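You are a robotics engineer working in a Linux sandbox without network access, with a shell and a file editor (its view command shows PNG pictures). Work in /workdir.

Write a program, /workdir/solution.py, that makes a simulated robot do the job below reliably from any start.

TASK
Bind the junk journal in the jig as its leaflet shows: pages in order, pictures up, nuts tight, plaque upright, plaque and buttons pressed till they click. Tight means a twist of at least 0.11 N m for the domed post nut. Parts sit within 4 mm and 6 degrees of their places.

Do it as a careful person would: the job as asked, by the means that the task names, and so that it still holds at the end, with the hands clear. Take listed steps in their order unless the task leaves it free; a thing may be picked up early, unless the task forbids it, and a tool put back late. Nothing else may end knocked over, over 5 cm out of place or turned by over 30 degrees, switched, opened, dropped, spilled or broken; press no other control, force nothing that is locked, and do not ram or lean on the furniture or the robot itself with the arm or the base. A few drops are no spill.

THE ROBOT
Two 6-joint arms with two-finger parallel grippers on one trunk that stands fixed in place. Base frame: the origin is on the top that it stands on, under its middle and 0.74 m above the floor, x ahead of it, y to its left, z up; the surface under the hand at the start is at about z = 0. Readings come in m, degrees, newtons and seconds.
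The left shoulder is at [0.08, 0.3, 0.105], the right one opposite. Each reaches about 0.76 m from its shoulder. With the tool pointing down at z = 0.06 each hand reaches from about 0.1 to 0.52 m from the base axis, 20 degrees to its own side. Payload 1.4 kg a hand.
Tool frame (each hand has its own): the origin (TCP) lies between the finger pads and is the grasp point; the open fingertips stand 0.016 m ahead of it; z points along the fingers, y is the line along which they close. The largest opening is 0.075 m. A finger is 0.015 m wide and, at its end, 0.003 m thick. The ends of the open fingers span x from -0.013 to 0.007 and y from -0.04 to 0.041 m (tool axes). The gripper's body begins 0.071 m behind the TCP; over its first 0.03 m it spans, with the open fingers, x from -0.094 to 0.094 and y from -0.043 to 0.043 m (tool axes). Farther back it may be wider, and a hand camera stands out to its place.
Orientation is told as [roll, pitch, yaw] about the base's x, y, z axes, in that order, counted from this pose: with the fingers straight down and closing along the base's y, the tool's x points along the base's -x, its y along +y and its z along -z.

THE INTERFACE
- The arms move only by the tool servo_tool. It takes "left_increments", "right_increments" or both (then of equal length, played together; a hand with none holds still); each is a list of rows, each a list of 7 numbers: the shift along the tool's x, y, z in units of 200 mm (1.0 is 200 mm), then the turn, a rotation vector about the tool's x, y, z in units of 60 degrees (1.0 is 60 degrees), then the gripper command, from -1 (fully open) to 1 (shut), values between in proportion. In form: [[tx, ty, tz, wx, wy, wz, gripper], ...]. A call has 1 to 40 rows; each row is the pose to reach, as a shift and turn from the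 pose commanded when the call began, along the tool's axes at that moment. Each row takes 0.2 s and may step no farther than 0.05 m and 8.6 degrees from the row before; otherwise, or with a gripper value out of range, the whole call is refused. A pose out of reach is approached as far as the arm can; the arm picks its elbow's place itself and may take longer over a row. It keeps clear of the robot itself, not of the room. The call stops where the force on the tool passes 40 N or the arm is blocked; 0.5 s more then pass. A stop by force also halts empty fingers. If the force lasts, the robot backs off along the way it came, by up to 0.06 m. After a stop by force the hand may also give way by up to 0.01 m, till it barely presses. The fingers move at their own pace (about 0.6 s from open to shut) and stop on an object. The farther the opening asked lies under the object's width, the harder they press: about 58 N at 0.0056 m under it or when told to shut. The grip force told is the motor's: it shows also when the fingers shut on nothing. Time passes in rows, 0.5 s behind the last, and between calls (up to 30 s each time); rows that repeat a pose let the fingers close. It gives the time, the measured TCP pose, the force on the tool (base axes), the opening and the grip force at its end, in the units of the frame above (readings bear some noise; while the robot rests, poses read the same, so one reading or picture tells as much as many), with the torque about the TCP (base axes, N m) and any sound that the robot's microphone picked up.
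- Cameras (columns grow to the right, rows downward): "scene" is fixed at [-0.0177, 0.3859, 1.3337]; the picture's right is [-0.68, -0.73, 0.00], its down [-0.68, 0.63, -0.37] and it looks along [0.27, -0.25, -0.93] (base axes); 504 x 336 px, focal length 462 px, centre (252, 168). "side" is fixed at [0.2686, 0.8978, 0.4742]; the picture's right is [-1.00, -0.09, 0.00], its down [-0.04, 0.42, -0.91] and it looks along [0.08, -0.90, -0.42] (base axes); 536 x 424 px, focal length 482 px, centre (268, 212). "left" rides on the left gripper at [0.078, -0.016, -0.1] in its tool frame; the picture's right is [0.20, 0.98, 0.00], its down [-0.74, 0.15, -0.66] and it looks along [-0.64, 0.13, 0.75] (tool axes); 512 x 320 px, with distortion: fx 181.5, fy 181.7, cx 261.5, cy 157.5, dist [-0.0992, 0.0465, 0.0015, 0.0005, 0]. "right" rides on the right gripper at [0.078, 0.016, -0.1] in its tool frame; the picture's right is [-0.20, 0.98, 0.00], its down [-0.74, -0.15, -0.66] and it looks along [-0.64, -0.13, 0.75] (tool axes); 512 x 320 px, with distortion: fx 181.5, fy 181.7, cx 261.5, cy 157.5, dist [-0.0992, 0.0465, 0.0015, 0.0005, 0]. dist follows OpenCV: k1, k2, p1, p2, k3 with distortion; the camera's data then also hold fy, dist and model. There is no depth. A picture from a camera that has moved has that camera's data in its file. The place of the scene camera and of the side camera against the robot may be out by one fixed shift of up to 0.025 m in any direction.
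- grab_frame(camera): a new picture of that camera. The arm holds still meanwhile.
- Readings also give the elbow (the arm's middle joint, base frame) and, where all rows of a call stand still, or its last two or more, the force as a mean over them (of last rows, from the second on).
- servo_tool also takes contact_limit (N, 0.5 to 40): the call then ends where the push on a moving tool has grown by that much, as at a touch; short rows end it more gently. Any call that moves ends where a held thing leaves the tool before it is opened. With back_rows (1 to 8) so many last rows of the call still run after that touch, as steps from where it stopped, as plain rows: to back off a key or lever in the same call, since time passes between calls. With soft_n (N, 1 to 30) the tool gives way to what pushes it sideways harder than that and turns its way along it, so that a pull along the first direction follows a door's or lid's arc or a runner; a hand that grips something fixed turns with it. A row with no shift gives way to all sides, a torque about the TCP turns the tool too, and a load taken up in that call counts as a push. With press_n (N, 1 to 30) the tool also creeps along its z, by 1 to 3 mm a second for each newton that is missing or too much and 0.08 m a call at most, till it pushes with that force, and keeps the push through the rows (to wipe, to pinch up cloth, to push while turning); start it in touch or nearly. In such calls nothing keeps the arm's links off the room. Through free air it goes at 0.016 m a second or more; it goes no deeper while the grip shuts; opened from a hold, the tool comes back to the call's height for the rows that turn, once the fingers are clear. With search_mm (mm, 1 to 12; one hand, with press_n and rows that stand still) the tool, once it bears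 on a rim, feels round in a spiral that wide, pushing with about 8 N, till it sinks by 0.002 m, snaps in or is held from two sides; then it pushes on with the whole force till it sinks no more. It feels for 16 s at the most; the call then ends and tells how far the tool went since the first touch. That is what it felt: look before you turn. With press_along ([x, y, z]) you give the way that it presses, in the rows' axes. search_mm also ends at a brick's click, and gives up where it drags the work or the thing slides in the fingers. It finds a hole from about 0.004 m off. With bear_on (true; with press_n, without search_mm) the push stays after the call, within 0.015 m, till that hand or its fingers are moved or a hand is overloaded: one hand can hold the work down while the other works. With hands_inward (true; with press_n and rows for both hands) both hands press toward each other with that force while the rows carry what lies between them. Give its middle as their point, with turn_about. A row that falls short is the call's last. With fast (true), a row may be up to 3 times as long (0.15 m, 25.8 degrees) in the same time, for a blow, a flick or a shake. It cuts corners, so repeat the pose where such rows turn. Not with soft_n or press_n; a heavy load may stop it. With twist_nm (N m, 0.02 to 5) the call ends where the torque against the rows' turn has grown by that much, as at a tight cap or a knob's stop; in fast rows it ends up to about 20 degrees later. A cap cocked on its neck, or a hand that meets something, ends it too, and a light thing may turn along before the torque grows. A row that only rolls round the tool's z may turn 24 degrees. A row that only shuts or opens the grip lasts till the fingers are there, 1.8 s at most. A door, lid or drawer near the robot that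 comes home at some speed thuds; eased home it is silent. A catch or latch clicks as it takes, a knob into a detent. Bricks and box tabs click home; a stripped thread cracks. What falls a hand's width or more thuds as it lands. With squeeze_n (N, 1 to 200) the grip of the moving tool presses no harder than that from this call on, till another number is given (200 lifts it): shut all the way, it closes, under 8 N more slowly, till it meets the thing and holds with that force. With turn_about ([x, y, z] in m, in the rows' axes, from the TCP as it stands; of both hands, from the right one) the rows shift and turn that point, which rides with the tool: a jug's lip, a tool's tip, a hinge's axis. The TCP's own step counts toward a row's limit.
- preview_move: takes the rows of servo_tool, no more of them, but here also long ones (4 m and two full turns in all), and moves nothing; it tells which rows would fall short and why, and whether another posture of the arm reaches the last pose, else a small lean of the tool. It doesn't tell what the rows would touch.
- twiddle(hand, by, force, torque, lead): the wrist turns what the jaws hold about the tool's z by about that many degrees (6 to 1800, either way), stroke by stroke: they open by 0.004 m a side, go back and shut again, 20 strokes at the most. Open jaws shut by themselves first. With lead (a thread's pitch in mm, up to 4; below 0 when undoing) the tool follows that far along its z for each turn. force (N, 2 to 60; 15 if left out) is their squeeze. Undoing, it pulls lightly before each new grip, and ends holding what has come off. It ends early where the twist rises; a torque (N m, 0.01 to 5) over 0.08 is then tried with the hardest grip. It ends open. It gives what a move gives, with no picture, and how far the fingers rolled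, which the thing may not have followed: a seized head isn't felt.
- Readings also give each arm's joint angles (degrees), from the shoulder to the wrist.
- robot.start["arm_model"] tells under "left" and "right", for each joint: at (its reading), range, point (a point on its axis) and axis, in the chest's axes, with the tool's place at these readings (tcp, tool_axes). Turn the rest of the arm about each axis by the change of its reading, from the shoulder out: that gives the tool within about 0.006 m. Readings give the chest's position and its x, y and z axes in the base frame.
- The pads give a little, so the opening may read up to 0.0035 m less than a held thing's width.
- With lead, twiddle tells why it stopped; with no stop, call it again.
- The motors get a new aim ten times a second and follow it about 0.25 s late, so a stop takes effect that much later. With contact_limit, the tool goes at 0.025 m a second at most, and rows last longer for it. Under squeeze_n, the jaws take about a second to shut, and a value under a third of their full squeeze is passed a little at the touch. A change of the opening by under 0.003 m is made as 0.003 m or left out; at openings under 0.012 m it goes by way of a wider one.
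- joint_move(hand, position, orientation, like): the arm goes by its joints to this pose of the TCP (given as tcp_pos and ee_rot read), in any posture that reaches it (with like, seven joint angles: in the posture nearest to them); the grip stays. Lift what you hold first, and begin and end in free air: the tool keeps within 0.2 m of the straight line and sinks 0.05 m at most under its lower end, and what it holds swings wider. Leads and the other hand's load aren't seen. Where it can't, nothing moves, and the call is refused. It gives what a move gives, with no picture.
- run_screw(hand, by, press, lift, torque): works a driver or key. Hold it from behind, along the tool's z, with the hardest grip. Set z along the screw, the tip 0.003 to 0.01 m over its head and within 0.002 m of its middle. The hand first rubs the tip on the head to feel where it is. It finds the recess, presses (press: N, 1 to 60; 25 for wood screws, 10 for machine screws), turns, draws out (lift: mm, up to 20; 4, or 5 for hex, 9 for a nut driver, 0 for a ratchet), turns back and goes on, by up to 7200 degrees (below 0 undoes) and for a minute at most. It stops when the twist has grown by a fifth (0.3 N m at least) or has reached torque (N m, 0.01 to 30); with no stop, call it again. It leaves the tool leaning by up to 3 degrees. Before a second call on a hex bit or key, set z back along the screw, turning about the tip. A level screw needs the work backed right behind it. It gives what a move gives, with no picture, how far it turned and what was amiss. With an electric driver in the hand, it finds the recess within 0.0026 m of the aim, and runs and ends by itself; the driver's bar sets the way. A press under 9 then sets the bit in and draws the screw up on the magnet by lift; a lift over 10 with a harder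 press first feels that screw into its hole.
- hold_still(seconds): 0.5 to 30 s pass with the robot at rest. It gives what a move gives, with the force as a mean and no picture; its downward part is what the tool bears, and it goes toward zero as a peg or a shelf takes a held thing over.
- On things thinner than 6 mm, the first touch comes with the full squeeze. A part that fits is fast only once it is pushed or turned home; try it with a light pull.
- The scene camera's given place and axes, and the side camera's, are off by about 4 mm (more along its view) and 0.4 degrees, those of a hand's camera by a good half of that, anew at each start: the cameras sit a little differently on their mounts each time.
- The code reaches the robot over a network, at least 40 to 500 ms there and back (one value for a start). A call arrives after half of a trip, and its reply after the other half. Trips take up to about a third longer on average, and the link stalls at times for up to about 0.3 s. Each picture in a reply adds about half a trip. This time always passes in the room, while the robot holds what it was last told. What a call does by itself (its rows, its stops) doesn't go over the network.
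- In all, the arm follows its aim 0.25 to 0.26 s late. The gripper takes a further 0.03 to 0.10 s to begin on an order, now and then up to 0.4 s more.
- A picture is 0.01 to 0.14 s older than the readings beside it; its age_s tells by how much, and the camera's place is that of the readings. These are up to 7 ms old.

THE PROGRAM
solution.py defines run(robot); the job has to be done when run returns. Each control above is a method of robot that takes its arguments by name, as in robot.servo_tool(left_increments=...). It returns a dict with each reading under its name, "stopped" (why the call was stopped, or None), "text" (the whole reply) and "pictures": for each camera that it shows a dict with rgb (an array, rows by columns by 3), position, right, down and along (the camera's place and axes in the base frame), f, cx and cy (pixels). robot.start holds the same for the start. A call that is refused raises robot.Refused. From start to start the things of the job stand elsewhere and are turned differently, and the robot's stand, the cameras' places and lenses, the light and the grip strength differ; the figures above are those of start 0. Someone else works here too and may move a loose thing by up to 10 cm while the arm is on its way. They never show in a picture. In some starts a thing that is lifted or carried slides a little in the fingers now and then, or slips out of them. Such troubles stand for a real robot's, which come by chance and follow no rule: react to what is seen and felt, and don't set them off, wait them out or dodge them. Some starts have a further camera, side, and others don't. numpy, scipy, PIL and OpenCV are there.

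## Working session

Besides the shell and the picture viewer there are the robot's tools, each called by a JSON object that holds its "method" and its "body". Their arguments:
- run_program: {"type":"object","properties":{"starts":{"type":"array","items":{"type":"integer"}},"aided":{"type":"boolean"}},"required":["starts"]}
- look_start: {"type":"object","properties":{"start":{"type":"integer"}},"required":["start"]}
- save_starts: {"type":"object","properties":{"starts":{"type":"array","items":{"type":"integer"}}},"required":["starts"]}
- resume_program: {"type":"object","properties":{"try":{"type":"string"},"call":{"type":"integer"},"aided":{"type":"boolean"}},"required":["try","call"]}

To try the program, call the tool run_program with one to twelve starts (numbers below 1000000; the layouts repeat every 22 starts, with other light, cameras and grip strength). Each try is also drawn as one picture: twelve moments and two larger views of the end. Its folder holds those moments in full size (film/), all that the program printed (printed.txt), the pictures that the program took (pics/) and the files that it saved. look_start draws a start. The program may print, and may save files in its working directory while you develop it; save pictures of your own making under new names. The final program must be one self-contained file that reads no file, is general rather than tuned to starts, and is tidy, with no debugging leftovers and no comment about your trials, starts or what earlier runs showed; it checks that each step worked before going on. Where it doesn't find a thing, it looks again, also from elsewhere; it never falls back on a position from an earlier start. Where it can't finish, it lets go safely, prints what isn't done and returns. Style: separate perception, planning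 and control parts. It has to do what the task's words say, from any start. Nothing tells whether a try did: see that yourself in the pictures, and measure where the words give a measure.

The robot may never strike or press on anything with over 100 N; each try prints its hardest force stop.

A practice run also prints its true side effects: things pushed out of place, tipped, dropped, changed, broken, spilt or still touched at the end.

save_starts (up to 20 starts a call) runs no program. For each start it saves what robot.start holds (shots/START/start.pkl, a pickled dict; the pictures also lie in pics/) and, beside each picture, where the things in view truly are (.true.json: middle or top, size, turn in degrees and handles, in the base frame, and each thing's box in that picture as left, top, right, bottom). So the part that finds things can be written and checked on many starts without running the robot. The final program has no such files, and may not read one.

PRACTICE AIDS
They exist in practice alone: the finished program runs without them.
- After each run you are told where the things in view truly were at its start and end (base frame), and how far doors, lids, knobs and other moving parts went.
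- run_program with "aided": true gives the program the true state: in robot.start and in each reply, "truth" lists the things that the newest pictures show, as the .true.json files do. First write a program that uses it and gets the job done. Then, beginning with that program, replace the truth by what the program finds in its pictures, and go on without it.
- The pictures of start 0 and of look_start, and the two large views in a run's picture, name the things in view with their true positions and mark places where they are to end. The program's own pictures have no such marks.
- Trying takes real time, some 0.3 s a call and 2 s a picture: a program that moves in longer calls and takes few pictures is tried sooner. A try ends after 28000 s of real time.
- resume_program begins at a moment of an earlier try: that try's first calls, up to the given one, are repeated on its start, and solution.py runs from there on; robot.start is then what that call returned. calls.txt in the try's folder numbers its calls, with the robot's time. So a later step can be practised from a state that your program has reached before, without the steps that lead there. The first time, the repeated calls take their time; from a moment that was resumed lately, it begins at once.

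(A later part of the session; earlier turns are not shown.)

```bash
cd /workdir; sed -n 100,135p src/b_vision.py; cat src/c_things.py src/d_planning.py
```

```text
                for sc in (-1, 1):
                    if count and (sb * eye[b] > self.half[b] or sc * eye[c] > self.half[c]):
                        p = np.zeros((count, 3))
                        p[:, a] = ((np.arange(count) + 0.5) / count * 2 - 1) * self.half[a]
                        p[:, b], p[:, c] = sb * self.half[b], sc * self.half[c]
                        points.append(p)
                        tangents.append(np.tile(np.eye(3)[a], (count, 1)))
        return points, tangents

    def hit(self, eye, rays):
        """Where rays from the eye enter, in ray lengths, and whether that is on the top."""
        with np.errstate(divide="ignore", invalid="ignore"):
            a, b = (-self.half - eye) / rays, (self.half - eye) / rays
        near, far = np.minimum(a, b), np.maximum(a, b)
        entry = near.max(1)
        return np.where((entry < far.min(1)) & (entry > 0), entry, np.inf), (near[:, 2] >= entry) & (eye[2] > 0)


class Card(Block):
    """A thin sheet whose cut edge is a light line."""

    rim = True

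    def outline(self, eye, spacing):
        points, tangents = [], []
        for a in (0, 1):
            count = int(2 * self.half[a] / spacing) + 1
            for side in (-1, 1):
                p = np.zeros((count, 3))
                p[:, a] = ((np.arange(count) + 0.5) / count * 2 - 1) * self.half[a]
                p[:, 1 - a] = side * self.half[1 - a]
                p[:, 2] = 0 if side * eye[1 - a] > self.half[1 - a] else np.sign(eye[2]) * self.half[2]
                points.append(p)
                tangents.append(np.tile(np.eye(3)[a], (count, 1)))
        return points, tangents

# =============================================================================
# Perception: the things of the job
# =============================================================================

TABLE, WOOD, DARK_WOOD, BRASS = (185, 175, 158), (185, 130, 80), (80, 55, 45), (150, 110, 45)
LEDGER, CARD, MAROON = (190, 175, 130), (215, 205, 190), (60, 22, 28)

JIG_SIZE = np.array([0.1628, 0.1226, 0.04])
COVER_SIZE = np.array([0.142, 0.102, 0.004])
PAGE_SIZE = np.array([0.136, 0.096, 0.001])
LINING, POST_TOP, POST_DIAMETER = 0.044, 0.071, 0.0045
POSTS = np.array([[-0.04, 0.038, 0.0], [0.04, 0.038, 0.0]])

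SHEETS = {"ledger": LEDGER, "green": (30, 95, 55), "yellow": (200, 170, 45), "blue": (50, 70, 110),
          "purple": (75, 40, 125), "pink": (205, 140, 160), "red": (135, 25, 30), "cover": (75, 24, 34)}
LEAFLET_ORDER = ["blue", "ledger", "red", "green", "ledger", "pink", "ledger", "yellow", "purple", "ledger", "cover"]
SLOTS = ["ledger"] * 4 + ["green", "yellow", "blue", "purple", "pink", "red", "cover"]
SLOT_PITCH, SLOT_RISE, LEAN = 0.0254, 0.004, 6.0
RACK_SIZE = np.array([0.286, 0.116, 0.045])


def sheet_size(name):
    return COVER_SIZE if name == "cover" else PAGE_SIZE


def sheet_holes(name):
    return POSTS if name == "cover" else POSTS - 0.002 * Y


def sheet_solid(name, T=np.eye(4), shade=1.0):
    """A page or the front cover: x runs to its top, y to its holes, z out of its picture."""
    kind, back = (Block, SHEETS[name]) if name == "cover" else (Card, LEDGER if name == "ledger" else CARD)
    return kind(T[:3, 3], sheet_size(name), shade * np.array(back), tuple(shade * c for c in SHEETS[name]), T[:3, :3])


def sheet_shape(name):
    """A sheet with its holes and the border that is printed on it."""
    size = sheet_size(name)
    face = size[2] / 2 * Z
    shape = [sheet_solid(name)] + [Round(hole + side * face, 0.0057, 2e-5, UNKNOWN) for hole in sheet_holes(name) for side in (-1, 1)]
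    if name not in ("ledger", "yellow", "cover"):
        shape.append(Frame(face, (size - 0.0054) * [1, 1, 0], UNKNOWN))
    if name == "blue":
        shape.append(Block(face, (*(size[:2] - 0.0125), 1e-5), CARD))
    return shape


def sheet_corners(name):
    return np.array(list(itertools.product((-1, 0, 1), (-1, 1), (0,)))) * sheet_size(name) / 2


def stack_top(laid):
    return LINING + sum(sheet_size(name)[2] for name in laid)


def jig_shape(laid=()):
    """The jig with the back cover, its posts, and the sheets that lie on it."""
    fences = [((0, 0.0554), (0.12, 0.0086)), ((0, -0.0554), (0.12, 0.0086)),
              ((0.0754, 0), (0.0086, 0.08)), ((-0.0754, 0), (0.0086, 0.08))]
    top = stack_top(laid)
    shape = [Block((0, 0, JIG_SIZE[2] / 2), JIG_SIZE, WOOD), Block((0, 0, LINING - 0.002), COVER_SIZE, MAROON, LEDGER)]
    shape += [Block((*at, 0.042), (*size, 0.004), DARK_WOOD) for at, size in fences]
    shape += [Round((x, y, (POST_TOP + top) / 2), POST_DIAMETER, POST_TOP - top, BRASS) for x, y, _ in POSTS]
    if laid:
        size = (*sheet_size(laid[-1])[:2], top - LINING)
        shape.append(Block((0, (POSTS - sheet_holes(laid[-1]))[0, 1], (top + LINING) / 2), size, LEDGER, SHEETS[laid[-1]], edges=False))
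    return shape


def slot_pose(slot, lean=LEAN):
    """Where a sheet stands in the rack's frame."""
    foot = pose(((slot - 5) * SLOT_PITCH, 0, 0.006 + slot * SLOT_RISE), turn(Y, lean - 90))
    return foot @ pose(X * sheet_size(SLOTS[slot])[0] / 2)


def upright_in(slot):
    """Where a sheet stands free of both walls of its slot."""
    return pose(0.001 * X) @ slot_pose(slot, 0.0)


def rack_shape(leans):
    """The rack with the sheets that are left in it; `leans` maps their slots to their lean."""
    wedge = Wedge((0, 0, RACK_SIZE[2] / 2), RACK_SIZE, SLOT_RISE / SLOT_PITCH, (85, 52, 38))
    return [wedge] + [sheet_solid(SLOTS[slot], slot_pose(slot, lean), 0.7) for slot, lean in leans.items()]


def find_on_table(view, shape, area, yaws, pixels):
    """The best fit of a shape that stands somewhere in the area, or None."""
    loose = freedoms((0.008, 0.008, 0.003), (0, 0, 3))
    fits = [Fit([view], shape, T, loose, behind=TABLE).search(300) for T in scan(view, shape, area, yaws, TABLE, pixels)]
    return max(fits, key=lambda fit: fit.support.sum(), default=None)


def level(T, height=0.0):
    """The pose set level at that height."""
    return flat_pose((T[0, 3], T[1, 3], height), yaw_of(T))


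class Bench:
    """What is known of the things on the table."""

    def __init__(self, jig):
        self.jig, self.rack = jig, None
        self.leans = dict.fromkeys(range(len(SLOTS)), LEAN)
        self.laid = []

    def sheet_in(self, slot):
        return self.rack @ slot_pose(slot, self.leans[slot])

    def solids(self):
        return [(self.jig, jig_shape(self.laid))] + ([] if self.rack is None else [(self.rack, rack_shape(self.leans))])


def locate_jig(view, bench, shift=0.003, degrees=0.7):
    """Fits the jig, given the doubt about the camera's pose."""
    loose = camera_freedoms(view, bench.jig, shift, degrees)
    fit = Fit([view], jig_shape(bench.laid), bench.jig, loose, bench.solids()[1:], TABLE)
    return fit.search(3000 if shift > 0.005 else 700)


def locate_rack(view, bench, shift=0.002):
    """Fits the rack, given the doubt about its place."""
    loose = np.vstack([freedoms((shift, shift, 0), (0, 0, 250 * shift)), camera_freedoms(view, bench.rack, 0.002, 0.5)])
    return Fit([view], rack_shape(bench.leans), bench.rack, loose, bench.solids()[:1], TABLE).search(1000)


def locate_in_rack(view, bench, rack, slot):
    """Fits one sheet, which may lean either way in its slot, given the rack's pose as this view shows it."""
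    name, rest = SLOTS[slot], {k: lean for k, lean in bench.leans.items() if k != slot}
    loose = freedoms((0.0005, 0.0015, 0.001), (0, 4, 0), pivot=-X * sheet_size(name)[0] / 2)
    return Fit([view], [sheet_solid(name, shade=0.7)], rack @ slot_pose(slot, bench.leans[slot]), loose,
               [(rack, rack_shape(rest))]).search(500)


def locate_held(view, name, guess, pinch, slip, doubt, around=()):
    """Fits a sheet held at `pinch` (its own frame), which may have slid by `slip`; the hand's place is in `doubt`."""
    loose = freedoms((slip, slip, doubt), (400 * doubt, 400 * doubt, 700 * slip), pivot=pinch)
    return Fit([view], sheet_shape(name), guess, loose, around).search(1500 if slip > 0.002 else 600)
# =============================================================================
# Planning: collision model and paths
# =============================================================================

FINGER_BALLS = np.array([
    [0.000, 0.000, 0.011, 0.005], [-0.007, 0.000, 0.010, 0.005], [0.001, 0.000, -0.003, 0.006],
    [-0.014, 0.000, -0.004, 0.006], [0.000, 0.001, -0.017, 0.007], [-0.023, 0.001, -0.015, 0.007],
    [-0.002, 0.004, -0.032, 0.009], [-0.020, 0.004, -0.032, 0.009], [-0.038, 0.003, -0.029, 0.009],
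    [-0.058, 0.006, -0.043, 0.011], [-0.006, 0.011, -0.051, 0.014], [-0.032, 0.011, -0.051, 0.014],
    [-0.083, 0.008, -0.051, 0.013]])
BODY_BALLS = np.array(
    [[x, y, -0.083, 0.019] for x in (-0.075, -0.04, -0.005) for y in (-0.024, 0.024)]
    + [[-0.044, 0, -0.11, 0.032], [-0.044, 0, -0.14, 0.031], [-0.044, 0, -0.17, 0.033], [-0.083, 0, -0.105, 0.018],
       [0.0, 0, -0.122, 0.011], [0.027, 0, -0.12, 0.011], [0.054, 0, -0.117, 0.012]])
WRIST_BALLS = np.array([[0, 0, 0, 0.04], [0.037, 0, 0.02, 0.035], [WRIST_LINK, 0, 0.068, 0.042]])
FOREARM_BALLS = np.array([[x, 0, 0.06, 0.034] for x in np.linspace(0, 0.21, 6)] + [[0, 0, 0.02, 0.05]])
UPPER_ARM_BALLS = np.array([[0, 0, z, 0.038] for z in np.linspace(0, 0.22, 6)])
NO_BALLS = np.zeros((0, 4))


def hand_balls(hand, opening):
    """Balls (x, y, z, radius) that cover a hand, in its tool frame; the fingers come first."""
    finger = FINGER_BALLS + [0, opening / 2, 0, 0]
    camera = [[0.086, 0.016 * MIRROR[hand], -0.11, 0.019]]
    return np.vstack([finger, finger * [1, -1, 1, 1], BODY_BALLS, camera])


def placed(T, balls):
    """Balls carried by the pose or poses T."""
    centres = balls[:, :3] @ np.swapaxes(T[..., :3, :3], -1, -2) + T[..., None, :3, 3]
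    return np.concatenate([centres, np.broadcast_to(balls[:, 3:], centres.shape[:-1] + (1,))], -1)


def ball_gap(a, b):
    """Least gap between two sets of balls, per leading index."""
    square = (a[..., :3] ** 2).sum(-1)[..., :, None] + (b[..., :3] ** 2).sum(-1)[..., None, :] \
        - 2 * a[..., :3] @ np.swapaxes(b[..., :3], -1, -2)
    return (np.sqrt(np.maximum(square, 0)) - a[..., :, None, 3] - b[..., None, :, 3]).min((-1, -2))


class Box:
    """An obstacle: pose of its middle and its half sizes."""

    def __init__(self, T, half):
        self.T, self.half = T, np.asarray(half, float)

    def gap(self, balls):
        d = np.abs((balls[..., :3] - self.T[:3, 3]) @ self.T[:3, :3]) - self.half
        outside = np.sqrt((np.maximum(d, 0) ** 2).sum(-1))
        return (outside + np.minimum(d.max(-1), 0) - balls[..., 3]).min(-1)


def arm_balls(model, q, carried):
    """Balls of the hand (with its load) and wrist, of the forearm, and of the upper arm with the foot."""
    upper, fore, wrist, tool = model.links(q)
    foot = placed(model.foot, np.array([[*arm_base(model.hand)[:2], z, 0.04] for z in (0.02, 0.06)]))
    inner = placed(upper, UPPER_ARM_BALLS)
    inner = np.concatenate([inner, np.broadcast_to(foot, inner.shape[:-2] + foot.shape)], -2)
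    return np.concatenate([placed(tool, carried), placed(wrist, WRIST_BALLS)], -2), placed(fore, FOREARM_BALLS), inner


class Space:
    """The room in which one arm moves: boxes, the other arm, and the arm itself."""

    def __init__(self, model, carried, boxes, other_balls=None):
        self.model, self.carried, self.boxes, self.other_balls = model, carried, boxes, other_balls

    def gaps(self, q):
        """Clearance (m) to each obstacle for postures q (n, 6), as an array (n, obstacles)."""
        outer, fore, inner = arm_balls(self.model, np.nan_to_num(q), self.carried)
        moving = np.concatenate([outer, fore, inner[..., 2:len(UPPER_ARM_BALLS), :]], -2)
        gaps = [box.gap(moving) for box in self.boxes]
        gaps.append(ball_gap(outer, inner))
        gaps.append(ball_gap(outer[..., :len(self.carried), :], fore[..., :-3, :]))
        if self.other_balls is not None:
            gaps.append(ball_gap(moving, self.other_balls))
        return np.stack(gaps, -1)

    def clearance(self, q):
        return np.where(joint_room(q) > 0, self.gaps(q).min(-1), -1.0)

    def route(self, start, goal, margin=0.025):
        """Postures that lead from start to goal; the margin shrinks only as far as the two ends demand."""
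        ends = np.array([start, goal])
        end_gaps, end_tools = self.gaps(ends) - 0.002, self.model.tool(ends)

        def free(q):
            tools = self.model.tool(q)
            need = np.full((len(q), end_gaps.shape[1]), margin)
            for gap, tool in zip(end_gaps, end_tools):
                away = np.linalg.norm(tools[:, :3, 3] - tool[:3, 3], axis=1)
                need = np.minimum(need, gap + 0.2 * np.maximum(away - 0.02, 0)[:, None])
            return (self.gaps(q) >= need).all(1) & (joint_room(q) > min(2, joint_room(ends).min() - 1))

        def leg(a, b):
            steps = int(np.abs((b - a) * [1, 1, 1, 0.7, 0.6, 0.4]).max() / 1.5) + 2
            return a + (b - a) * np.linspace(0, 1, steps)[1:, None]

        def open_between(a, b):
            q = leg(a, b)
            return free(q[len(q) // 2::6]).all() and free(q).all()

        way = [start, goal] if open_between(start, goal) else self.grow_trees(start, goal, leg, free)
        short, i = [way[0]], 0
        while i < len(way) - 1:
            i = next(j for j in range(len(way) - 1, i, -1) if j == i + 1 or open_between(way[i], way[j]))
            short.append(way[i])
        return short

    def paced(self, way):
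        """One posture for each row along the way; the rows are short where things are near."""
        q = np.vstack([way[0]] + [np.linspace(a, b, int(np.abs(b - a).max()) + 2)[1:] for a, b in zip(way, way[1:])])
        tools = self.model.tool(q)
        steps = inverse(tools[:-1]) @ tools[1:]
        shift, angle = np.linalg.norm(steps[:, :3, 3], axis=1), np.linalg.norm(rotation_vector(steps[:, :3, :3]), axis=1)
        longest = np.clip(0.6 * ndimage.minimum_filter1d(self.gaps(q[1:]).min(1), 7), 0.009, 0.045)
        cost = np.max([(shift + 0.08 * angle) / longest, shift / 0.035, np.degrees(angle) / 6,
                       np.abs(np.diff(q, axis=0)).max(1) / 9], axis=0)
        total = np.r_[0, np.cumsum(cost + 1e-9)]
        marks = np.r_[np.linspace(0, total[-1], int(total[-1]) + 2)[1:-1], total[-1] - min(0.2, total[-1] / 4), total[-1]]
        return np.stack([np.interp(marks, total, column) for column in q.T], 1)

    def grow_trees(self, start, goal, leg, free):
        """Two random trees, grown from both ends till they meet."""
        rng = np.random.default_rng(0)
        trees = [([start], [-1]), ([goal], [-1])]
        low, high = JOINT_RANGE[:, 0] + [60, 30, 25, 5, 8, 4], JOINT_RANGE[:, 1] - [80, 40, 15, 3, 8, 4]

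        def extend(tree, target):
            nodes, parents = tree
            near = int(np.argmin(np.linalg.norm((np.array(nodes) - target) * [1, 1, 1, 0.6, 0.5, 0.3], axis=1)))
            q = leg(nodes[near], target)
            good = free(q)
            count = len(q) if good.all() else int(np.argmin(good)) - 1
            if count > 0:
                nodes.append(q[count - 1])
                parents.append(near)
            return count > 0, count == len(q)

        def branch(tree):
            nodes, parents = tree
            way, i = [], len(nodes) - 1
            while i >= 0:
                way.append(nodes[i])
                i = parents[i]
            return way

        for n in range(1200):
            a, b = trees[n % 2], trees[1 - n % 2]
            centre = a[0][rng.integers(len(a[0]))] if n % 3 else start + (goal - start) * rng.random()
            spread = min(8 + n / 2, 40) * np.array([0.7, 1, 1, 1, 1, 0.8])
            if extend(a, np.clip(centre + rng.normal(size=6) * spread, low, high))[0] and extend(b, a[0][-1])[1]:
                return branch(trees[0])[::-1] + branch(trees[1])[1:]
        raise Trouble(f"no free way for the {self.model.hand} arm")


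def straight_way(model, start, T, step):
    """Postures that take the tool straight from where it is at `start` to T."""
    origin = model.tool(start)
    d = difference(origin, T)
    count = int(max(norm(d[:3]) / step, norm(d[3:]) / min(8 * step, 0.1))) + 1
    return model.joints(np.array([origin @ nudge(d * n / count) for n in range(1, count + 1)]))
```

```bash
cd /workdir; cat src/e_plans.py
```

```text
# =============================================================================
# Planning: obstacles, places to look from, and holds on the sheets
# =============================================================================

SHEET_OPENING = 0.014
STAND_OFF = 0.04
SLOT_LIFT = 0.028
HAND_GAP = 0.022


def obstacles(bench, jig_top=POST_TOP + 0.006, open_rack=False, without_slot=None, floor=0.022):
    """Boxes round all that stands on the table; `floor` covers the small things that lie about."""
    x, y = bench.jig[:2, 3]
    slope = turn(Y, -55)
    boxes = [Box(pose((0, 0, floor - 1)), (5, 5, 1)),
             Box(pose((0, y - 1.565, 0)), (5, 1, 5)),
             Box(pose((0, 0, 0.5)), (0.05, 0.05, 0.5)),
             Box(pose((x + 0.19, y + 0.51, 0) + slope @ (0.17, 0, -0.05), slope), (0.17, 0.7, 0.05)),
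             Box(pose((x + 0.05, y + 0.44, 0)), (0.14, 0.085, 0.05)),
             Box(pose((x, y + 0.78, 0)), (0.11, 0.19, 0.1)),
             Box(bench.jig, (*JIG_SIZE[:2] / 2, jig_top))]
    rise = turn(Y, -np.degrees(np.arctan(SLOT_RISE / SLOT_PITCH)))
    if bench.rack is None:
        return boxes + [Box(pose((x + 0.03, y - 0.25, 0)), (0.24, 0.16, 0.19))]
    boxes.append(Box(bench.rack @ pose((0, 0, RACK_SIZE[2]), rise) @ pose(-0.05 * Z), (0.147, 0.058, 0.05)))
    if open_rack:
        boxes += [Box(bench.sheet_in(slot), sheet_size(SLOTS[slot]) / 2) for slot in bench.leans if slot != without_slot]
    elif bench.leans:
        first, last = (slot_pose(slot)[:3, 3] for slot in (min(bench.leans), max(bench.leans)))
        boxes.append(Box(bench.rack @ pose((first + last) / 2, rise), (norm(last - first) / 2 + 0.022, 0.051, 0.072)))
    return boxes


def sheet_balls(name, T):
    """Balls that cover a sheet with the pose T."""
    x, y = sheet_size(name)[:2] / 2 - 0.007
    return placed(T, np.array([(a, b, 0, 0.01) for a in np.linspace(-x, x, 7) for b in np.linspace(-y, y, 5)]))


def effort(a, b):
    """How far apart postures are, in units of about a quarter turn."""
    return np.linalg.norm((a - b) * [1, 1, 1, 0.7, 0.7, 0.5], axis=-1) / 90


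def blocked(eyes, points, balls):
    """For each eye (n, 3) and point (n, k, 3): whether a ball stands between them."""
    rays, centres = points - eyes[:, None], balls[:, :3] - eyes[:, None]
    length = np.linalg.norm(rays, axis=-1, keepdims=True)
    along = rays @ centres.transpose(0, 2, 1) / length
    inside = balls[:, 3] ** 2 - (centres ** 2).sum(-1)[:, None] + along ** 2
    return ((inside > 0) & (along > 0.03) & (along < length)).any(-1)


class Sight(NamedTuple):
    """What a camera should see, and from where: within `cone` degrees of the line `towards` from the first point."""
    points: np.ndarray
    towards: np.ndarray
    cone: float
    distances: tuple


def viewpoints(space, sight, seed, margin=0.025, count=8000):
    """Postures from which the hand's camera has about that sight, and the merit of each."""
    rng, model, points, towards = np.random.default_rng(seed), space.model, sight.points, unit(sight.towards)
    slant = rng.uniform(0, 1, count) ** 0.7 * rng.choice([1, 1, 2], count)
    tips = np.radians(np.minimum(sight.cone * slant, 100))[:, None]
    away = np.cos(tips) * towards + np.sin(tips) * unit(np.cross(towards, rng.normal(size=(count, 3))))
    distance = rng.uniform(*sight.distances, count)
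    eyes = points[0] + away * distance[:, None]
    along = unit(points.mean(0) - eyes)
    across = unit(np.cross(along, rng.normal(size=(count, 3))))
    axes = np.stack([across, np.cross(along, across), along], -1)
    cameras = pose(eyes, axes @ turns(0, -rng.uniform(-5, 30, count)) @ turns(1, rng.uniform(-40, 40, count)))
    q = model.joints(cameras @ inverse(model.mount))
    merit = np.minimum(joint_room(q), 12) / 40 - 0.5 * slant ** 2 - 0.8 * np.log(distance / sight.distances[0])
    q, cameras, merit = (part[joint_room(q) > 3] for part in (q, cameras, merit))
    local = (points - cameras[:, None, :3, 3]) @ cameras[:, :3, :3]
    seen = (np.abs(local[..., :2]) < local[..., 2:] * [1.35, 0.85]).all(-1)
    seen &= ~blocked(np.zeros((len(q), 3)), local, placed(inverse(model.mount), space.carried))
    best = np.argsort(-merit - 4 * seen.mean(1) - seen[:, 0])[:500]
    q, eyes, seen, merit = q[best], cameras[best, :3, 3], seen[best], merit[best]
    if space.other_balls is not None:
        seen &= ~blocked(eyes, np.broadcast_to(points, seen.shape + (3,)), space.other_balls)
    free = space.clearance(q) > margin
    return q[free], (merit + 4 * seen.mean(1) + seen[:, 0])[free]


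def best_viewpoint(space, near, sights, shun=(), seed=0):
    """A good posture for one of the sights, near the posture `near` and unlike those in `shun`."""
    q, merit = (np.concatenate(part) for part in zip(*(viewpoints(space, sight, seed) for sight in sights)))
    if not len(q):
        raise Trouble(f"the {space.model.hand} hand finds no place to look from")
    merit = merit - 0.25 * effort(q, near)
    if len(shun):
        merit += 2 * np.minimum(effort(q[:, None], np.array(shun)).min(1), 0.6)
    return q[np.argmax(merit)]


def jig_points(bench):
    corners = np.array(list(itertools.product((-0.5, 0, 0.5), (-0.5, 0.5), (1,)))) * JIG_SIZE
    return apply(bench.jig, np.vstack([LINING * Z, corners, POSTS + POST_TOP * Z]))


def edge_hold(point, angle, side):
    """Tool pose in a sheet's frame for a pinch at `point`; the fingers come from the direction `angle`."""
    c, s = np.cos(np.radians(angle)), np.sin(np.radians(angle))
    z, x = np.array([-c, -s, 0]), side * np.array([-s, c, 0])
    return pose((*point, 0), np.stack([x, np.cross(z, x), z], 1))


def clamped(T):
    """A measured pinch, put back into the sheet's plane, where the fingers keep it."""
    return edge_hold(T[:2, 3], np.degrees(np.arctan2(-T[1, 2], -T[0, 2])), -np.sign(T[2, 1]))


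def edge_holds(name):
    """Pinches all round a sheet."""
    x, y = sheet_size(name)[:2] / 2 - 0.004
    places = [((a, side * y), side * 90) for side in (-1, 1) for a in (-0.048, -0.025, 0, 0.025, 0.04, 0.052)]
    places += [((side * x, b), 90 - side * 90) for side in (-1, 1) for b in (-0.032, 0, 0.032)]
    return np.array([edge_hold(point, outward + slant, side)
                     for point, outward in places for slant in range(-40, 41, 10) for side in (-1, 1)])


def backed(T, distance=STAND_OFF):
    return T @ pose(-distance * Z)


def ease(space, poses, enough=0.02):
    """How well the arm takes each row of poses (n, k, 4, 4): 1 is with room to spare, below 0 is not at all."""
    q = space.model.joints(poses)
    result = np.minimum((joint_room(q).min(1) - 2) / 12, 1)
    result[np.abs(np.diff(np.nan_to_num(q), axis=1)).max((1, 2), initial=0) > 60] = -1
    able = result > 0
    if able.any():
        gap = space.clearance(q[able].reshape(-1, 6)).reshape(able.sum(), -1).min(1) / enough
        result[able] = np.minimum(result[able], gap) + 0.1 * np.minimum(gap, 2)
    return result


def slim(balls):
    """A hand's balls with the fingers counted as thinner, for work in which they must come near things."""
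    balls = balls.copy()
    balls[:2 * len(FINGER_BALLS), 3] -= 0.007
    return balls


class Hold(NamedTuple):
    """A hand and its tool's pose in the frame of the thing that it holds."""
    hand: str
    T: np.ndarray


def post_boxes(bench):
    return [Box(bench.jig @ pose(hole), (0.002, 0.002, POST_TOP)) for hole in POSTS]


def pick_options(model, bench, slot):
    """Ways to take a sheet from the rack: merit, hold, and where the sheet leaves to, from upright in its slot."""
    name, sheet, holds = SLOTS[slot], bench.sheet_in(slot), edge_holds(SLOTS[slot])
    boxes = obstacles(bench, jig_top=stack_top(bench.laid), open_rack=True, without_slot=slot) + post_boxes(bench)
    hand, upright = slim(hand_balls(model.hand, SHEET_OPENING)), bench.rack @ upright_in(slot)
    space, lift = Space(model, hand, boxes), pose(SLOT_LIFT * X)
    merits = ease(space, np.stack([backed(sheet @ holds), sheet @ holds], 1))
    space.carried = slim(hand_balls(model.hand, 0))
    merits = np.minimum(merits, ease(space, np.stack([upright @ holds, upright @ lift @ holds], 1), 0.008))
    exits = pose([(0.16, 0, 0), (0.12, 0.115, 0), (0.07, 0.115, 0), (0.12, -0.115, 0), (0.07, -0.115, 0)])
    halfway = pose((exits[:, :3, 3] + lift[:3, 3]) / 2)
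    options = []
    for k in np.argsort(-merits)[:min(30, (merits > 0).sum())]:
        space.carried = np.vstack([slim(hand_balls(model.hand, 0)), sheet_balls(name, inverse(holds[k])) - [0, 0, 0, 0.009]])
        out = ease(space, upright @ np.stack([halfway, exits], 1) @ holds[k], 0.008)
        if out.max() > 0:
            merit = min(merits[k], out.max() + 0.2) - norm(holds[k, :3, 3])
            options.append((merit, Hold(model.hand, holds[k]), exits[np.argmax(out)]))
    return options


def over_posts(bench, name, height, tilt):
    """Pose of a sheet with its holes on the posts' lines and its underside there at that height, in the mean."""
    R = turn(Y, tilt[1]) @ turn(X, tilt[0])
    return bench.jig @ pose(POSTS.mean(0) + height * Z, R) @ pose(sheet_size(name)[2] / 2 * Z - sheet_holes(name).mean(0))


def stagger(tilt):
    """How far each hole of a tilted sheet lies above or below their mean."""
    return abs(np.sin(np.radians(tilt[1]))) * POSTS[1, 0]


def release_height(bench, tilt):
    return max(POST_TOP - 0.007, stack_top(bench.laid) + 0.012) - stagger(tilt)


def lay_options(model, bench, name):
    """Ways to bring a sheet onto the posts: merit, hold, and the sheet's tilt about x and y."""
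    x, y = sheet_size(name)[:2] / 2 - 0.004
    ways = [((-0.004 * side + 0.008 * np.sin(np.radians(angle - 90)), y), angle, side)
            for angle in range(50, 146, 5) for side in (-1, 1)]
    holds = np.array([edge_hold(*way) for way in ways])
    space = Space(model, slim(hand_balls(model.hand, SHEET_OPENING)), obstacles(bench, jig_top=stack_top(bench.laid)) + post_boxes(bench))
    options = []
    for pitch in (0.0, 2.5, 5.0):
        spare = release_height(bench, (0, pitch)) - x * np.sin(np.radians(pitch)) - stack_top(bench.laid) - 0.001
        tilt = (min(10.0, np.degrees(spare / (y + 0.042))), pitch)
        low, high = (over_posts(bench, name, z, tilt) @ holds for z in (release_height(bench, tilt), POST_TOP + 0.03))
        merits = ease(space, np.stack([high, low, backed(low, 0.03)], 1), 0.008)
        merits -= pitch / 25 + 3 * np.abs(holds[:, 0, 3]) + 0.1 * np.abs(holds[:, 0, 2])
        options += [(merit, Hold(model.hand, T), tilt) for merit, T in zip(merits, holds) if merit > -0.3 and spare >= 0]
    return options


def waiting_posture(space, bench, high):
    """A posture like `high`, swung aside so far that the jig is open to view."""
    radius = norm(space.model.tool(high)[:2, 3] - arm_base(space.model.hand)[:2])
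    q = high + np.outer([1, -1], np.eye(6)[0]) * np.degrees(0.16 / radius)
    outward = -MIRROR[space.model.hand] * (space.model.tool(q)[:, 1, 3] - bench.jig[1, 3])
    return q[np.argmax(np.minimum(space.clearance(q), 0.03) + 0.05 * outward)]


def plan_push(model, bench, tool):
    """Poses over and on the stack for pushing it down between the posts, with the tool turned about as it is."""
    spot = apply(bench.jig, POSTS.mean(0))
    attitudes = np.array([turn(X, steep) @ turn(Z, swing) @ tool[:3, :3]
                          for steep in (10, 20, 30, 45) for swing in (-20, -10, 0, 10)])
    poses = np.stack([pose(spot + height * Z, attitudes) @ pose(-FINGER_REACH * Z)
                      for height in (POST_TOP + 0.016, stack_top(bench.laid) + 0.002)], 1)
    space = Space(model, hand_balls(model.hand, 0), obstacles(bench, jig_top=0.0) + post_boxes(bench))
    merits = ease(space, poses, 0.015) - 0.3 * np.nan_to_num(effort(model.joints(poses[:, 0]), model.joints(tool)))
    return poses[np.argmax(merits)]


def hand_room(hold, others):
    """Gap between a hand on a sheet and the other hand at each of the other holds, also as they come and go."""
    mine = np.vstack([placed(T, hand_balls(hold.hand, 0.02)) for T in (hold.T, backed(hold.T))])
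    theirs = hand_balls(other(hold.hand), 0.02)
    return np.minimum(ball_gap(placed(others, theirs), mine), ball_gap(placed(backed(others), theirs), mine))


def passes_needed(hold, wanted):
    if hold.hand == wanted.hand:
        return 2
    return 1 if hand_room(hold, wanted.T) > HAND_GAP else 3


def plan_sheet(models, bench, slot):
    """The pick and the lay that together suit a sheet best."""
    picks = sorted((o for hand in HANDS for o in pick_options(models[hand], bench, slot)), key=lambda o: -o[0])
    lays = sorted((o for hand in HANDS for o in lay_options(models[hand], bench, SLOTS[slot])), key=lambda o: -o[0])
    if not picks or not lays:
        raise Trouble(f"the {SLOTS[slot]} sheet is out of reach")
    best, most = None, -np.inf
    for pick, lay in itertools.product(picks, lays[:40]):
        if min(pick[0], 0.9) + lay[0] - 0.15 > most:
            merit = min(pick[0], 0.9) + lay[0] - 0.15 * passes_needed(pick[1], lay[1])
            if merit > most:
                best, most = (pick[1:], lay[1:]), merit
    return best


def next_holds(name, hold, wanted):
    """Holds for the free hand that bring the sheet one pass nearer to the wanted hold."""
    passes = passes_needed(hold, wanted)
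    if passes == 1:
        return wanted.T[None]
    holds = edge_holds(name)
    room = hand_room(hold, holds)
    if passes == 2:
        room = np.minimum(room, hand_room(wanted, holds))
    return holds[room >= min(room.max(), 0.045)]


def plan_pass(models, bench, name, hold, holds, near, seed=0):
    """A pose of the sheet at which the free hand can take it with one of `holds`, and that hold."""
    rng, count, boxes = np.random.default_rng(seed), 30000, obstacles(bench)
    giver, taker = hold.hand, other(hold.hand)
    middle = np.array([0.3, 0.5 * bench.jig[1, 3] - 0.03, 0.25])
    attitudes = Rotation.random(count, random_state=seed).as_matrix()
    sheets = pose(middle + rng.normal(size=(count, 3)) * [0.04, 0.05, 0.04], attitudes)
    sheets = sheets[joint_room(models[giver].joints(sheets @ hold.T)) > 8]
    chosen = holds[rng.integers(len(holds), size=len(sheets))]
    q = {hand: models[hand].joints(np.stack([backed(sheets @ T), sheets @ T], 1))
         for hand, T in ((giver, hold.T), (taker, chosen))}
    room = np.minimum(*(joint_room(q[hand]).min(1) for hand in HANDS))
    merit = np.minimum(room, 22) / 22 - 3 * np.linalg.norm(chosen[:, :3, 3], axis=1) \
        - 0.25 * sum(effort(q[hand][:, 1], near[hand]) for hand in HANDS)
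    hands = {hand: hand_balls(hand, 0.02) for hand in HANDS}
    for k in np.argsort(-np.where(room > 6, merit, -99))[:min(200, (room > 6).sum())]:
        giving = np.vstack(arm_balls(models[giver], q[giver][k, 1], hands[giver]))
        if (min(box.gap(sheet_balls(name, sheets[k])) for box in boxes) > 0.03
                and Space(models[giver], hands[giver], boxes).clearance(q[giver][k]).min() > 0.025
                and Space(models[taker], hands[taker], boxes).clearance(q[taker][k]).min() > 0.025
                and Space(models[taker], hands[taker], [], giving).clearance(q[taker][k]).min() > HAND_GAP - 0.003):
            return sheets[k], Hold(taker, chosen[k])
    raise Trouble(f"no place to pass the {name} sheet from hand to hand")
```

```bash
cd /workdir; cat src/f_control.py src/g_task.py
```

```text
# =============================================================================
# Control
# =============================================================================

FRICTION_LEAD = np.array([0.2, 0.33, 0.45, 0.4, 0.42, 0.4])
PARKED = np.array([0.0, -20.0, 100.0, 65.0, 90.0, 0.0])
MOST_ROWS = 40


class Lag:
    """Running estimate of how far (degrees) each joint stays behind its command, by sag and by friction."""

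    def __init__(self):
        self.x, self.doubt = np.r_[np.zeros(6), FRICTION_LEAD], np.diag(np.repeat([0.15, 0.1], 6) ** 2)

    def at(self, heading):
        return self.x[:6] + self.x[6:] * heading

    def learn(self, error, heading, J, travelled):
        """One step of a Kalman filter; J is the arm's Jacobian, through which the scatter of its aim comes."""
        self.doubt += np.diag(np.repeat([0.08, 0.03], 6) ** 2) * min(travelled + 0.03, 1)
        scatter = np.linalg.solve(J, np.diag(np.repeat([0.0005, 0.002], 3)))
        H = np.c_[np.eye(6), np.diag(heading)]
        spread = H @ self.doubt @ H.T + scatter @ scatter.T + np.diag((0.08 + 0.4 * (1 - np.abs(heading))) ** 2)
        gain = self.doubt @ H.T @ np.linalg.inv(spread)
        self.x += gain @ np.clip(error, -2, 2)
        self.doubt -= gain @ H @ self.doubt


class Arm:
    """One arm. Its commands lead the wanted readings by what friction and sag hold back."""

    def __init__(self, rig, hand):
        self.rig, self.hand, self.width, self.load = rig, hand, MAX_OPENING, NO_BALLS
        self.read(rig.robot.start)
        self.model = ArmModel(hand, inverse(forward(hand, self.q)) @ told_pose(rig.robot.start["pictures"][hand]))
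        self.lag = Lag()
        self.lose_command()

    def read(self, reply):
        self.reply, self.q, self.opening = reply, joints_read(self.hand, reply), reply[self.hand + "_opening"]

    @property
    def tool(self):
        return self.model.tool(self.q)

    @property
    def carried(self):
        return np.vstack([hand_balls(self.hand, self.opening), self.load])

    def balls(self, with_load=True):
        return np.vstack(arm_balls(self.model, self.q, self.carried if with_load else hand_balls(self.hand, self.opening)))

    def lose_command(self):
        """After a stop the commanded pose is known only roughly."""
        self.goal, self.heading, self.command, self.in_step = self.q, np.zeros(6), forward(self.hand, self.q), False

    def get_in_step(self):
        """Makes the pose as it reads the commanded one; for free air only."""
        if not self.in_step:
            self.lose_command()
            self.rig.call("joint_move", hand=self.hand, position=list(self.reply[self.hand + "_tcp_pos"]),
                          orientation=list(self.reply[self.hand + "_ee_rot"]))
            self.in_step = True

    def aim(self, q):
        self.heading = np.clip(self.heading + (q - self.goal) / 0.15, -1, 1)
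        self.goal = q
        return forward(self.hand, q + self.lag.at(self.heading))

    def send(self, aims, **options):
        """Plays commanded poses and returns why the call stopped, if it did."""
        steps = [difference(self.command, T) for T in aims]
        rows = [[*(d[:3] / 0.2).tolist(), *(np.degrees(d[3:]) / 60).tolist(), 1 - 2 * self.width / MAX_OPENING] for d in steps]
        self.command = aims[-1]
        reply = self.rig.call("servo_tool", **{self.hand + "_increments": rows}, **options)
        if reply["stopped"]:
            self.lose_command()
        return reply["stopped"]

    def follow(self, postures, free=True):
        """Goes through the postures, one a row, and learns from the error that is left in free air."""
        before, aims = self.q, [self.command]
        for q in postures:
            origin = aims[-1]
            d = difference(origin, self.aim(q))
            count = int(max(norm(d[:3]) / 0.048, np.degrees(norm(d[3:])) / 8.3)) + 1
            aims += [origin @ nudge(d * n / count) for n in range(1, count + 1)]
        for n in range(1, len(aims), MOST_ROWS):
            stopped = self.send(aims[n:n + MOST_ROWS])
            if stopped:
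                raise Trouble(f"the {self.hand} arm was stopped: {stopped}")
        note("move", self.hand[0], len(postures), "q", self.q.round(0), "err", (self.goal - self.q).round(2), "hd", self.heading.round(1), "mm", (1e3 * (self.model.tool(self.goal) - self.tool)[:3, 3]).round(1), self.lag.x.round(2))  #DBG
        if free and norm(self.shortfall) < 0.012:
            self.lag.learn(self.goal - self.q, self.heading, jacobian(self.hand, self.q), effort(before, self.q))

    @property
    def shortfall(self):
        """The way from where the tool is to where it was sent."""
        return (self.model.tool(self.goal) - self.tool)[:3, 3]

    def glide(self, T, step=0.008, free=True):
        """Moves the tool along a straight line."""
        postures = straight_way(self.model, self.goal, T, step)
        if joint_room(postures).min() < 0:
            raise Trouble(f"the {self.hand} arm can't go straight there")
        self.follow(postures, free)

    def grip(self, width, **options):
        self.width = float(width)
        self.send([self.command] * 2, **options)

    def look(self):
        picture = self.rig.picture(self.hand)
        self.q = joints_for(self.hand, told_pose(picture) @ inverse(self.model.told_mount))
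        return View(picture, self.tool @ self.model.mount, self.rig.balls())


class Rig:
    """The robot with both of its arms."""

    def __init__(self, robot):
        self.robot = robot
        self.arms = {hand: Arm(self, hand) for hand in HANDS}
        self.models = {hand: arm.model for hand, arm in self.arms.items()}

    def call(self, name, **arguments):
        try:
            reply = getattr(self.robot, name)(**arguments)
        except self.robot.Refused as refusal:
            for arm in self.arms.values():
                arm.lose_command()
            raise Trouble(f"{name} was refused: {refusal}") from refusal
        for arm in self.arms.values():
            arm.read(reply)
        return reply

    def picture(self, camera):
        return self.robot.grab_frame(camera=camera)["pictures"][camera]

    def balls(self):
        return np.vstack([arm.balls(with_load=False) for arm in self.arms.values()])

    def scene(self, picture=None):
        picture = picture or self.picture("scene")
        return View(picture, told_pose(picture), self.balls())

    def space(self, arm, boxes):
        return Space(arm.model, arm.carried, boxes, self.arms[other(arm.hand)].balls())

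    def travel(self, arm, q, boxes, make_way=True):
        """Takes an arm to a posture round all obstacles; the other arm is parked if it is in the way."""
        if not joint_room(q) > 0:
            raise Trouble(f"the place is out of the {arm.hand} arm's reach")
        arm.get_in_step()
        space = self.space(arm, boxes)
        try:
            if make_way and space.gaps(q[None])[0, -1] < 0.03:
                raise Trouble("the other arm is in the way")
            way = space.route(arm.goal, q)
        except Trouble:
            if not make_way:
                raise
            self.travel(self.arms[other(arm.hand)], PARKED, boxes, make_way=False)
            return self.travel(arm, q, boxes, make_way=False)
        arm.follow(space.paced(way))
# =============================================================================
# The job: getting to know the bench
# =============================================================================


class Workplace:
    """The robot at the bench: finds the jig and the rack, and learns from the jig how the arms truly stand."""

    def __init__(self, robot):
        self.rig = Rig(robot)
        self.arms, self.bench = self.rig.arms, None

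    def travel(self, arm, q, make_way=True, **boxes):
        self.rig.travel(arm, q, obstacles(self.bench, **boxes), make_way)

    def look_from(self, arm, sights, near=None, shun=(), seed=0):
        space = self.rig.space(arm, obstacles(self.bench))
        self.travel(arm, best_viewpoint(space, arm.q if near is None else near, sights, shun, seed), make_way=False)
        return arm.look()

    def survey(self):
        view = self.rig.scene(self.rig.robot.start["pictures"]["scene"])
        jig = find_on_table(view, jig_shape(), ((0.15, 0.45), (-0.36, 0.24)), [0], 3)
        self.bench = Bench(flat_pose((*jig.T[:2, 3], 0), 0))
        x, y = jig.T[:2, 3]
        rack = find_on_table(view, rack_shape(self.bench.leans), ((x - 0.1, x + 0.19), (y - 0.3, y - 0.16)), range(-30, 31, 6), 6)
        self.bench.rack = level(rack.T)
        note("scene jig", jig.T[:3, 3], jig.match, "rack", rack.T[:3, 3], yaw_of(rack.T), rack.match)  #DBG
        for arm in self.arms.values():
            self.travel(arm, PARKED, make_way=False)
        for arm in self.arms.values():
            self.calibrate(arm)
            self.travel(arm, PARKED)

    def calibrate(self, arm):
        visited = []
        for n, bearing in enumerate((0, 180, 240, 300, 0, 60, 120)):
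            towards = Z + min(n, 0.7) * turn(Z, bearing) @ X
            sight = Sight(jig_points(self.bench), towards, 35, (0.24, 0.3) if n < 2 else (0.16, 0.25))
            view = self.look_from(arm, [sight], shun=visited, seed=n)
            visited.append(arm.q)
            known = len(arm.model.sightings)
            fit = locate_jig(view, self.bench, *((0.015, 3) if known == 0 else (0.006, 2) if known < 4 else (0.003, 1)))
            show(fit, "cal", arm.hand)  #DBG
            if fit.match > 0.35:
                if not any(model.sightings for model in self.rig.models.values()):
                    shift = (fit.T - self.bench.jig)[:3, 3] * [1, 1, 0]
                    self.bench.jig, self.bench.rack = shifted(self.bench.jig, shift), shifted(self.bench.rack, shift)
                self.learn(arm, view, fit)

    def learn(self, arm, view, fit):
        """Corrects the view and the arm's model by a fit of the jig."""
        view.T = self.bench.jig @ inverse(fit.T) @ view.T
        arm.model.learn(arm.q, view.T, self.bench.jig)
        note("learnt", arm.hand, "left over", np.round(apart(view.T, arm.tool @ arm.model.mount), 4), "zero", arm.model.zero.round(1), "seat", (arm.model.mount - arm.model.told_mount)[:3, 3].round(4))  #DBG


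# =============================================================================
# The job: pages and cover
# =============================================================================


class Sheet:
    """Brings one sheet from the rack onto the posts."""

    def __init__(self, place, name):
        self.place, self.bench, self.arms, self.name = place, place.bench, place.arms, name
        self.slot = min(slot for slot in self.bench.leans if SLOTS[slot] == name)
        self.hold = None

    def taken(self, hold):
        self.hold = hold
        self.arms[hold.hand].load = sheet_balls(self.name, inverse(hold.T))

    def bind(self):
        self.look_at_rack()
        (hold, way_out), (wanted, tilt) = plan_sheet(self.place.rig.models, self.bench, self.slot)
        self.pick(hold, way_out)
        while hold.hand != wanted.hand or not np.allclose(hold.T, wanted.T):
            hold = self.pass_on(next_holds(self.name, hold, wanted))
        self.lay(tilt)

    def look_at_rack(self):
        if self.bench.laid:
            return
        arm = self.arms["right"]
        points = apply(self.bench.rack, [0.1 * Z, *itertools.product((-0.13, 0.13), (-0.05, 0.05), (0.04, 0.16))])
        view = self.place.look_from(arm, [Sight(points, side * self.bench.rack[:3, 1] + 1.5 * Z, 25, (0.22, 0.3)) for side in (-1, 1)])
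        fit = locate_rack(view, self.bench, 0.008)
        show(fit, "rack")  #DBG
        self.bench.rack = level(fit.T)

    def pick(self, hold, way_out):
        arm, bench = self.arms[hold.hand], self.bench
        arm.grip(SHEET_OPENING)
        self.place.travel(arm, arm.model.joints(backed(bench.sheet_in(self.slot) @ hold.T)), open_rack=True)
        view = arm.look()
        rack = locate_rack(view, bench)
        show(rack, "rack")  #DBG
        fit = locate_in_rack(view, bench, rack.T, self.slot)
        show(fit, "slot", self.slot)  #DBG
        bench.rack, sheet = level(rack.T), fit.T
        arm.glide(backed(sheet @ hold.T, 0.03))
        arm.glide(sheet @ hold.T, 0.005)
        arm.grip(0)
        self.taken(Hold(arm.hand, clamped(inverse(sheet) @ arm.tool)))
        upright = rack.T @ upright_in(self.slot)
        arm.glide(upright @ pose(0.002 * X) @ self.hold.T, 0.004, free=False)
        arm.glide(upright @ pose(SLOT_LIFT * X) @ self.hold.T, 0.005, free=False)
        if norm(arm.shortfall) > 0.009:
            raise Trouble(f"the {self.name} sheet sticks in its slot")
        del bench.leans[self.slot]
        arm.glide(upright @ way_out @ self.hold.T, 0.012)
        show_view(arm.look(), "out")  #DBG

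    def pass_on(self, holds):
        giver, taker = self.arms[self.hold.hand], self.arms[other(self.hold.hand)]
        near = {hand: arm.q for hand, arm in self.arms.items()}
        sheet, hold = plan_pass(self.place.rig.models, self.bench, self.name, self.hold, holds, near)
        self.place.travel(giver, giver.model.joints(sheet @ self.hold.T))
        taker.grip(0.02)
        sheet = giver.tool @ inverse(self.hold.T)
        ready = taker.model.joints(backed(sheet @ hold.T))
        eye = unit((taker.model.tool(ready) @ taker.model.mount - sheet)[:3, 3])
        points = apply(sheet, [0 * Z, *sheet_corners(self.name)])
        view = self.place.look_from(taker, [Sight(points, eye + 1.5 * side * sheet[:3, 2], 25, (0.15, 0.22)) for side in (-1, 1)], ready)
        fit = locate_held(view, self.name, sheet, self.hold.T[:3, 3], 0.004, 0.002)
        show(fit, "held_" + self.name)  #DBG
        sheet = fit.T
        self.taken(Hold(giver.hand, clamped(inverse(sheet) @ giver.tool)))
        self.place.travel(taker, taker.model.joints(backed(sheet @ hold.T)), make_way=False)
        taker.glide(sheet @ hold.T, 0.006)
        taker.grip(0)
        giver.grip(0.02)
        giver.load = NO_BALLS
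        self.taken(Hold(taker.hand, clamped(inverse(sheet) @ taker.tool)))
        giver.glide(backed(giver.tool, 0.045), 0.008)
        return hold

    def over(self, height, tilt):
        """The tool's pose that has the holes on the posts' lines at that height."""
        return over_posts(self.bench, self.name, height, tilt) @ self.hold.T

    def lay(self, tilt):
        place, bench = self.place, self.bench
        layer, watcher = self.arms[self.hold.hand], self.arms[other(self.hold.hand)]
        high, hover = POST_TOP + 0.03, POST_TOP + 0.004 + stagger(tilt)
        push = plan_push(layer.model, bench, self.over(hover, tilt))
        postures = layer.model.joints(np.array([self.over(high, tilt), self.over(hover, tilt), push[0]]))
        place.travel(layer, waiting_posture(Space(layer.model, layer.carried, obstacles(bench)), bench, postures[0]))
        there = np.vstack([layer.balls()]
                          + [np.vstack(arm_balls(layer.model, q, hand_balls(layer.hand, 0.02))) for q in postures])
        points = apply(over_posts(bench, self.name, hover, tilt), [0.013 * Y, *POSTS, *POSTS, *sheet_corners(self.name)])
        sight = Sight(np.vstack([points, jig_points(bench)]), Z + 0.15 * Y, 12, (0.14, 0.22))
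        space = Space(watcher.model, hand_balls(watcher.hand, 0), obstacles(bench, jig_top=high + 0.005), there)
        watcher.grip(0.0)
        place.travel(watcher, best_viewpoint(space, watcher.q, [sight]))
        view = watcher.look()
        jig = locate_jig(view, bench)
        show(jig, "jig")  #DBG
        place.learn(watcher, view, jig)
        drift = view.T @ inverse(watcher.tool @ watcher.model.mount)

        def measure(slip):
            view = watcher.look()
            view.T = drift @ view.T
            fit = locate_held(view, self.name, layer.tool @ inverse(clamped(self.hold.T)), self.hold.T[:3, 3], slip, 0.0012)
            misses = apply(inverse(bench.jig) @ fit.T, sheet_holes(self.name)) - POSTS
            show(fit, "over", self.name, misses.ravel() * 1000)  #DBG
            self.taken(Hold(layer.hand, inverse(fit.T) @ layer.tool))
            return np.linalg.norm(misses[:, :2], axis=1).max()

        place.travel(layer, postures[0], make_way=False, jig_top=stack_top(bench.laid))
        measure(0.004)
        for _ in range(6):
            layer.glide(self.over(hover + 0.008, tilt), 0.005)
            layer.glide(self.over(hover, tilt), 0.002)
            if measure(0.0015) < 0.0011:
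                break
        layer.glide(self.over(release_height(bench, tilt), tilt), 0.0015, free=False)
        measure(0.0015)
        layer.grip(0.01)
        layer.load = NO_BALLS
        layer.glide(backed(layer.tool, 0.032), 0.005)
        layer.glide(shifted(layer.tool, 0.025 * Z))
        layer.grip(0.0)
        layer.glide(push[0])
        layer.glide(push[1], 0.005, free=False)
        note("push short", (layer.shortfall * 1e3).round(1))  #DBG
        short = -layer.shortfall[2]
        layer.glide(push[0])
        view = watcher.look()
        view.T = drift @ view.T
        flat = over_posts(bench, self.name, stack_top(bench.laid), (0, 0))
        fit = Fit([view], sheet_shape(self.name), flat, freedoms((0.001, 0.001, 0.001), (0.5, 0.5, 0.7))).search(500)
        show(fit, "laid", self.name, (apply(inverse(bench.jig) @ fit.T, sheet_holes(self.name)) - POSTS).ravel() * 1000)  #DBG
        if short > 0.012:
            raise Trouble("not down")
        bench.laid.append(self.name)


def run(robot):
    place = Workplace(robot)
    place.survey()
    for name in LEAFLET_ORDER[:DEV.get("sheets", 11)]:
        Sheet(place, name).bind()
```

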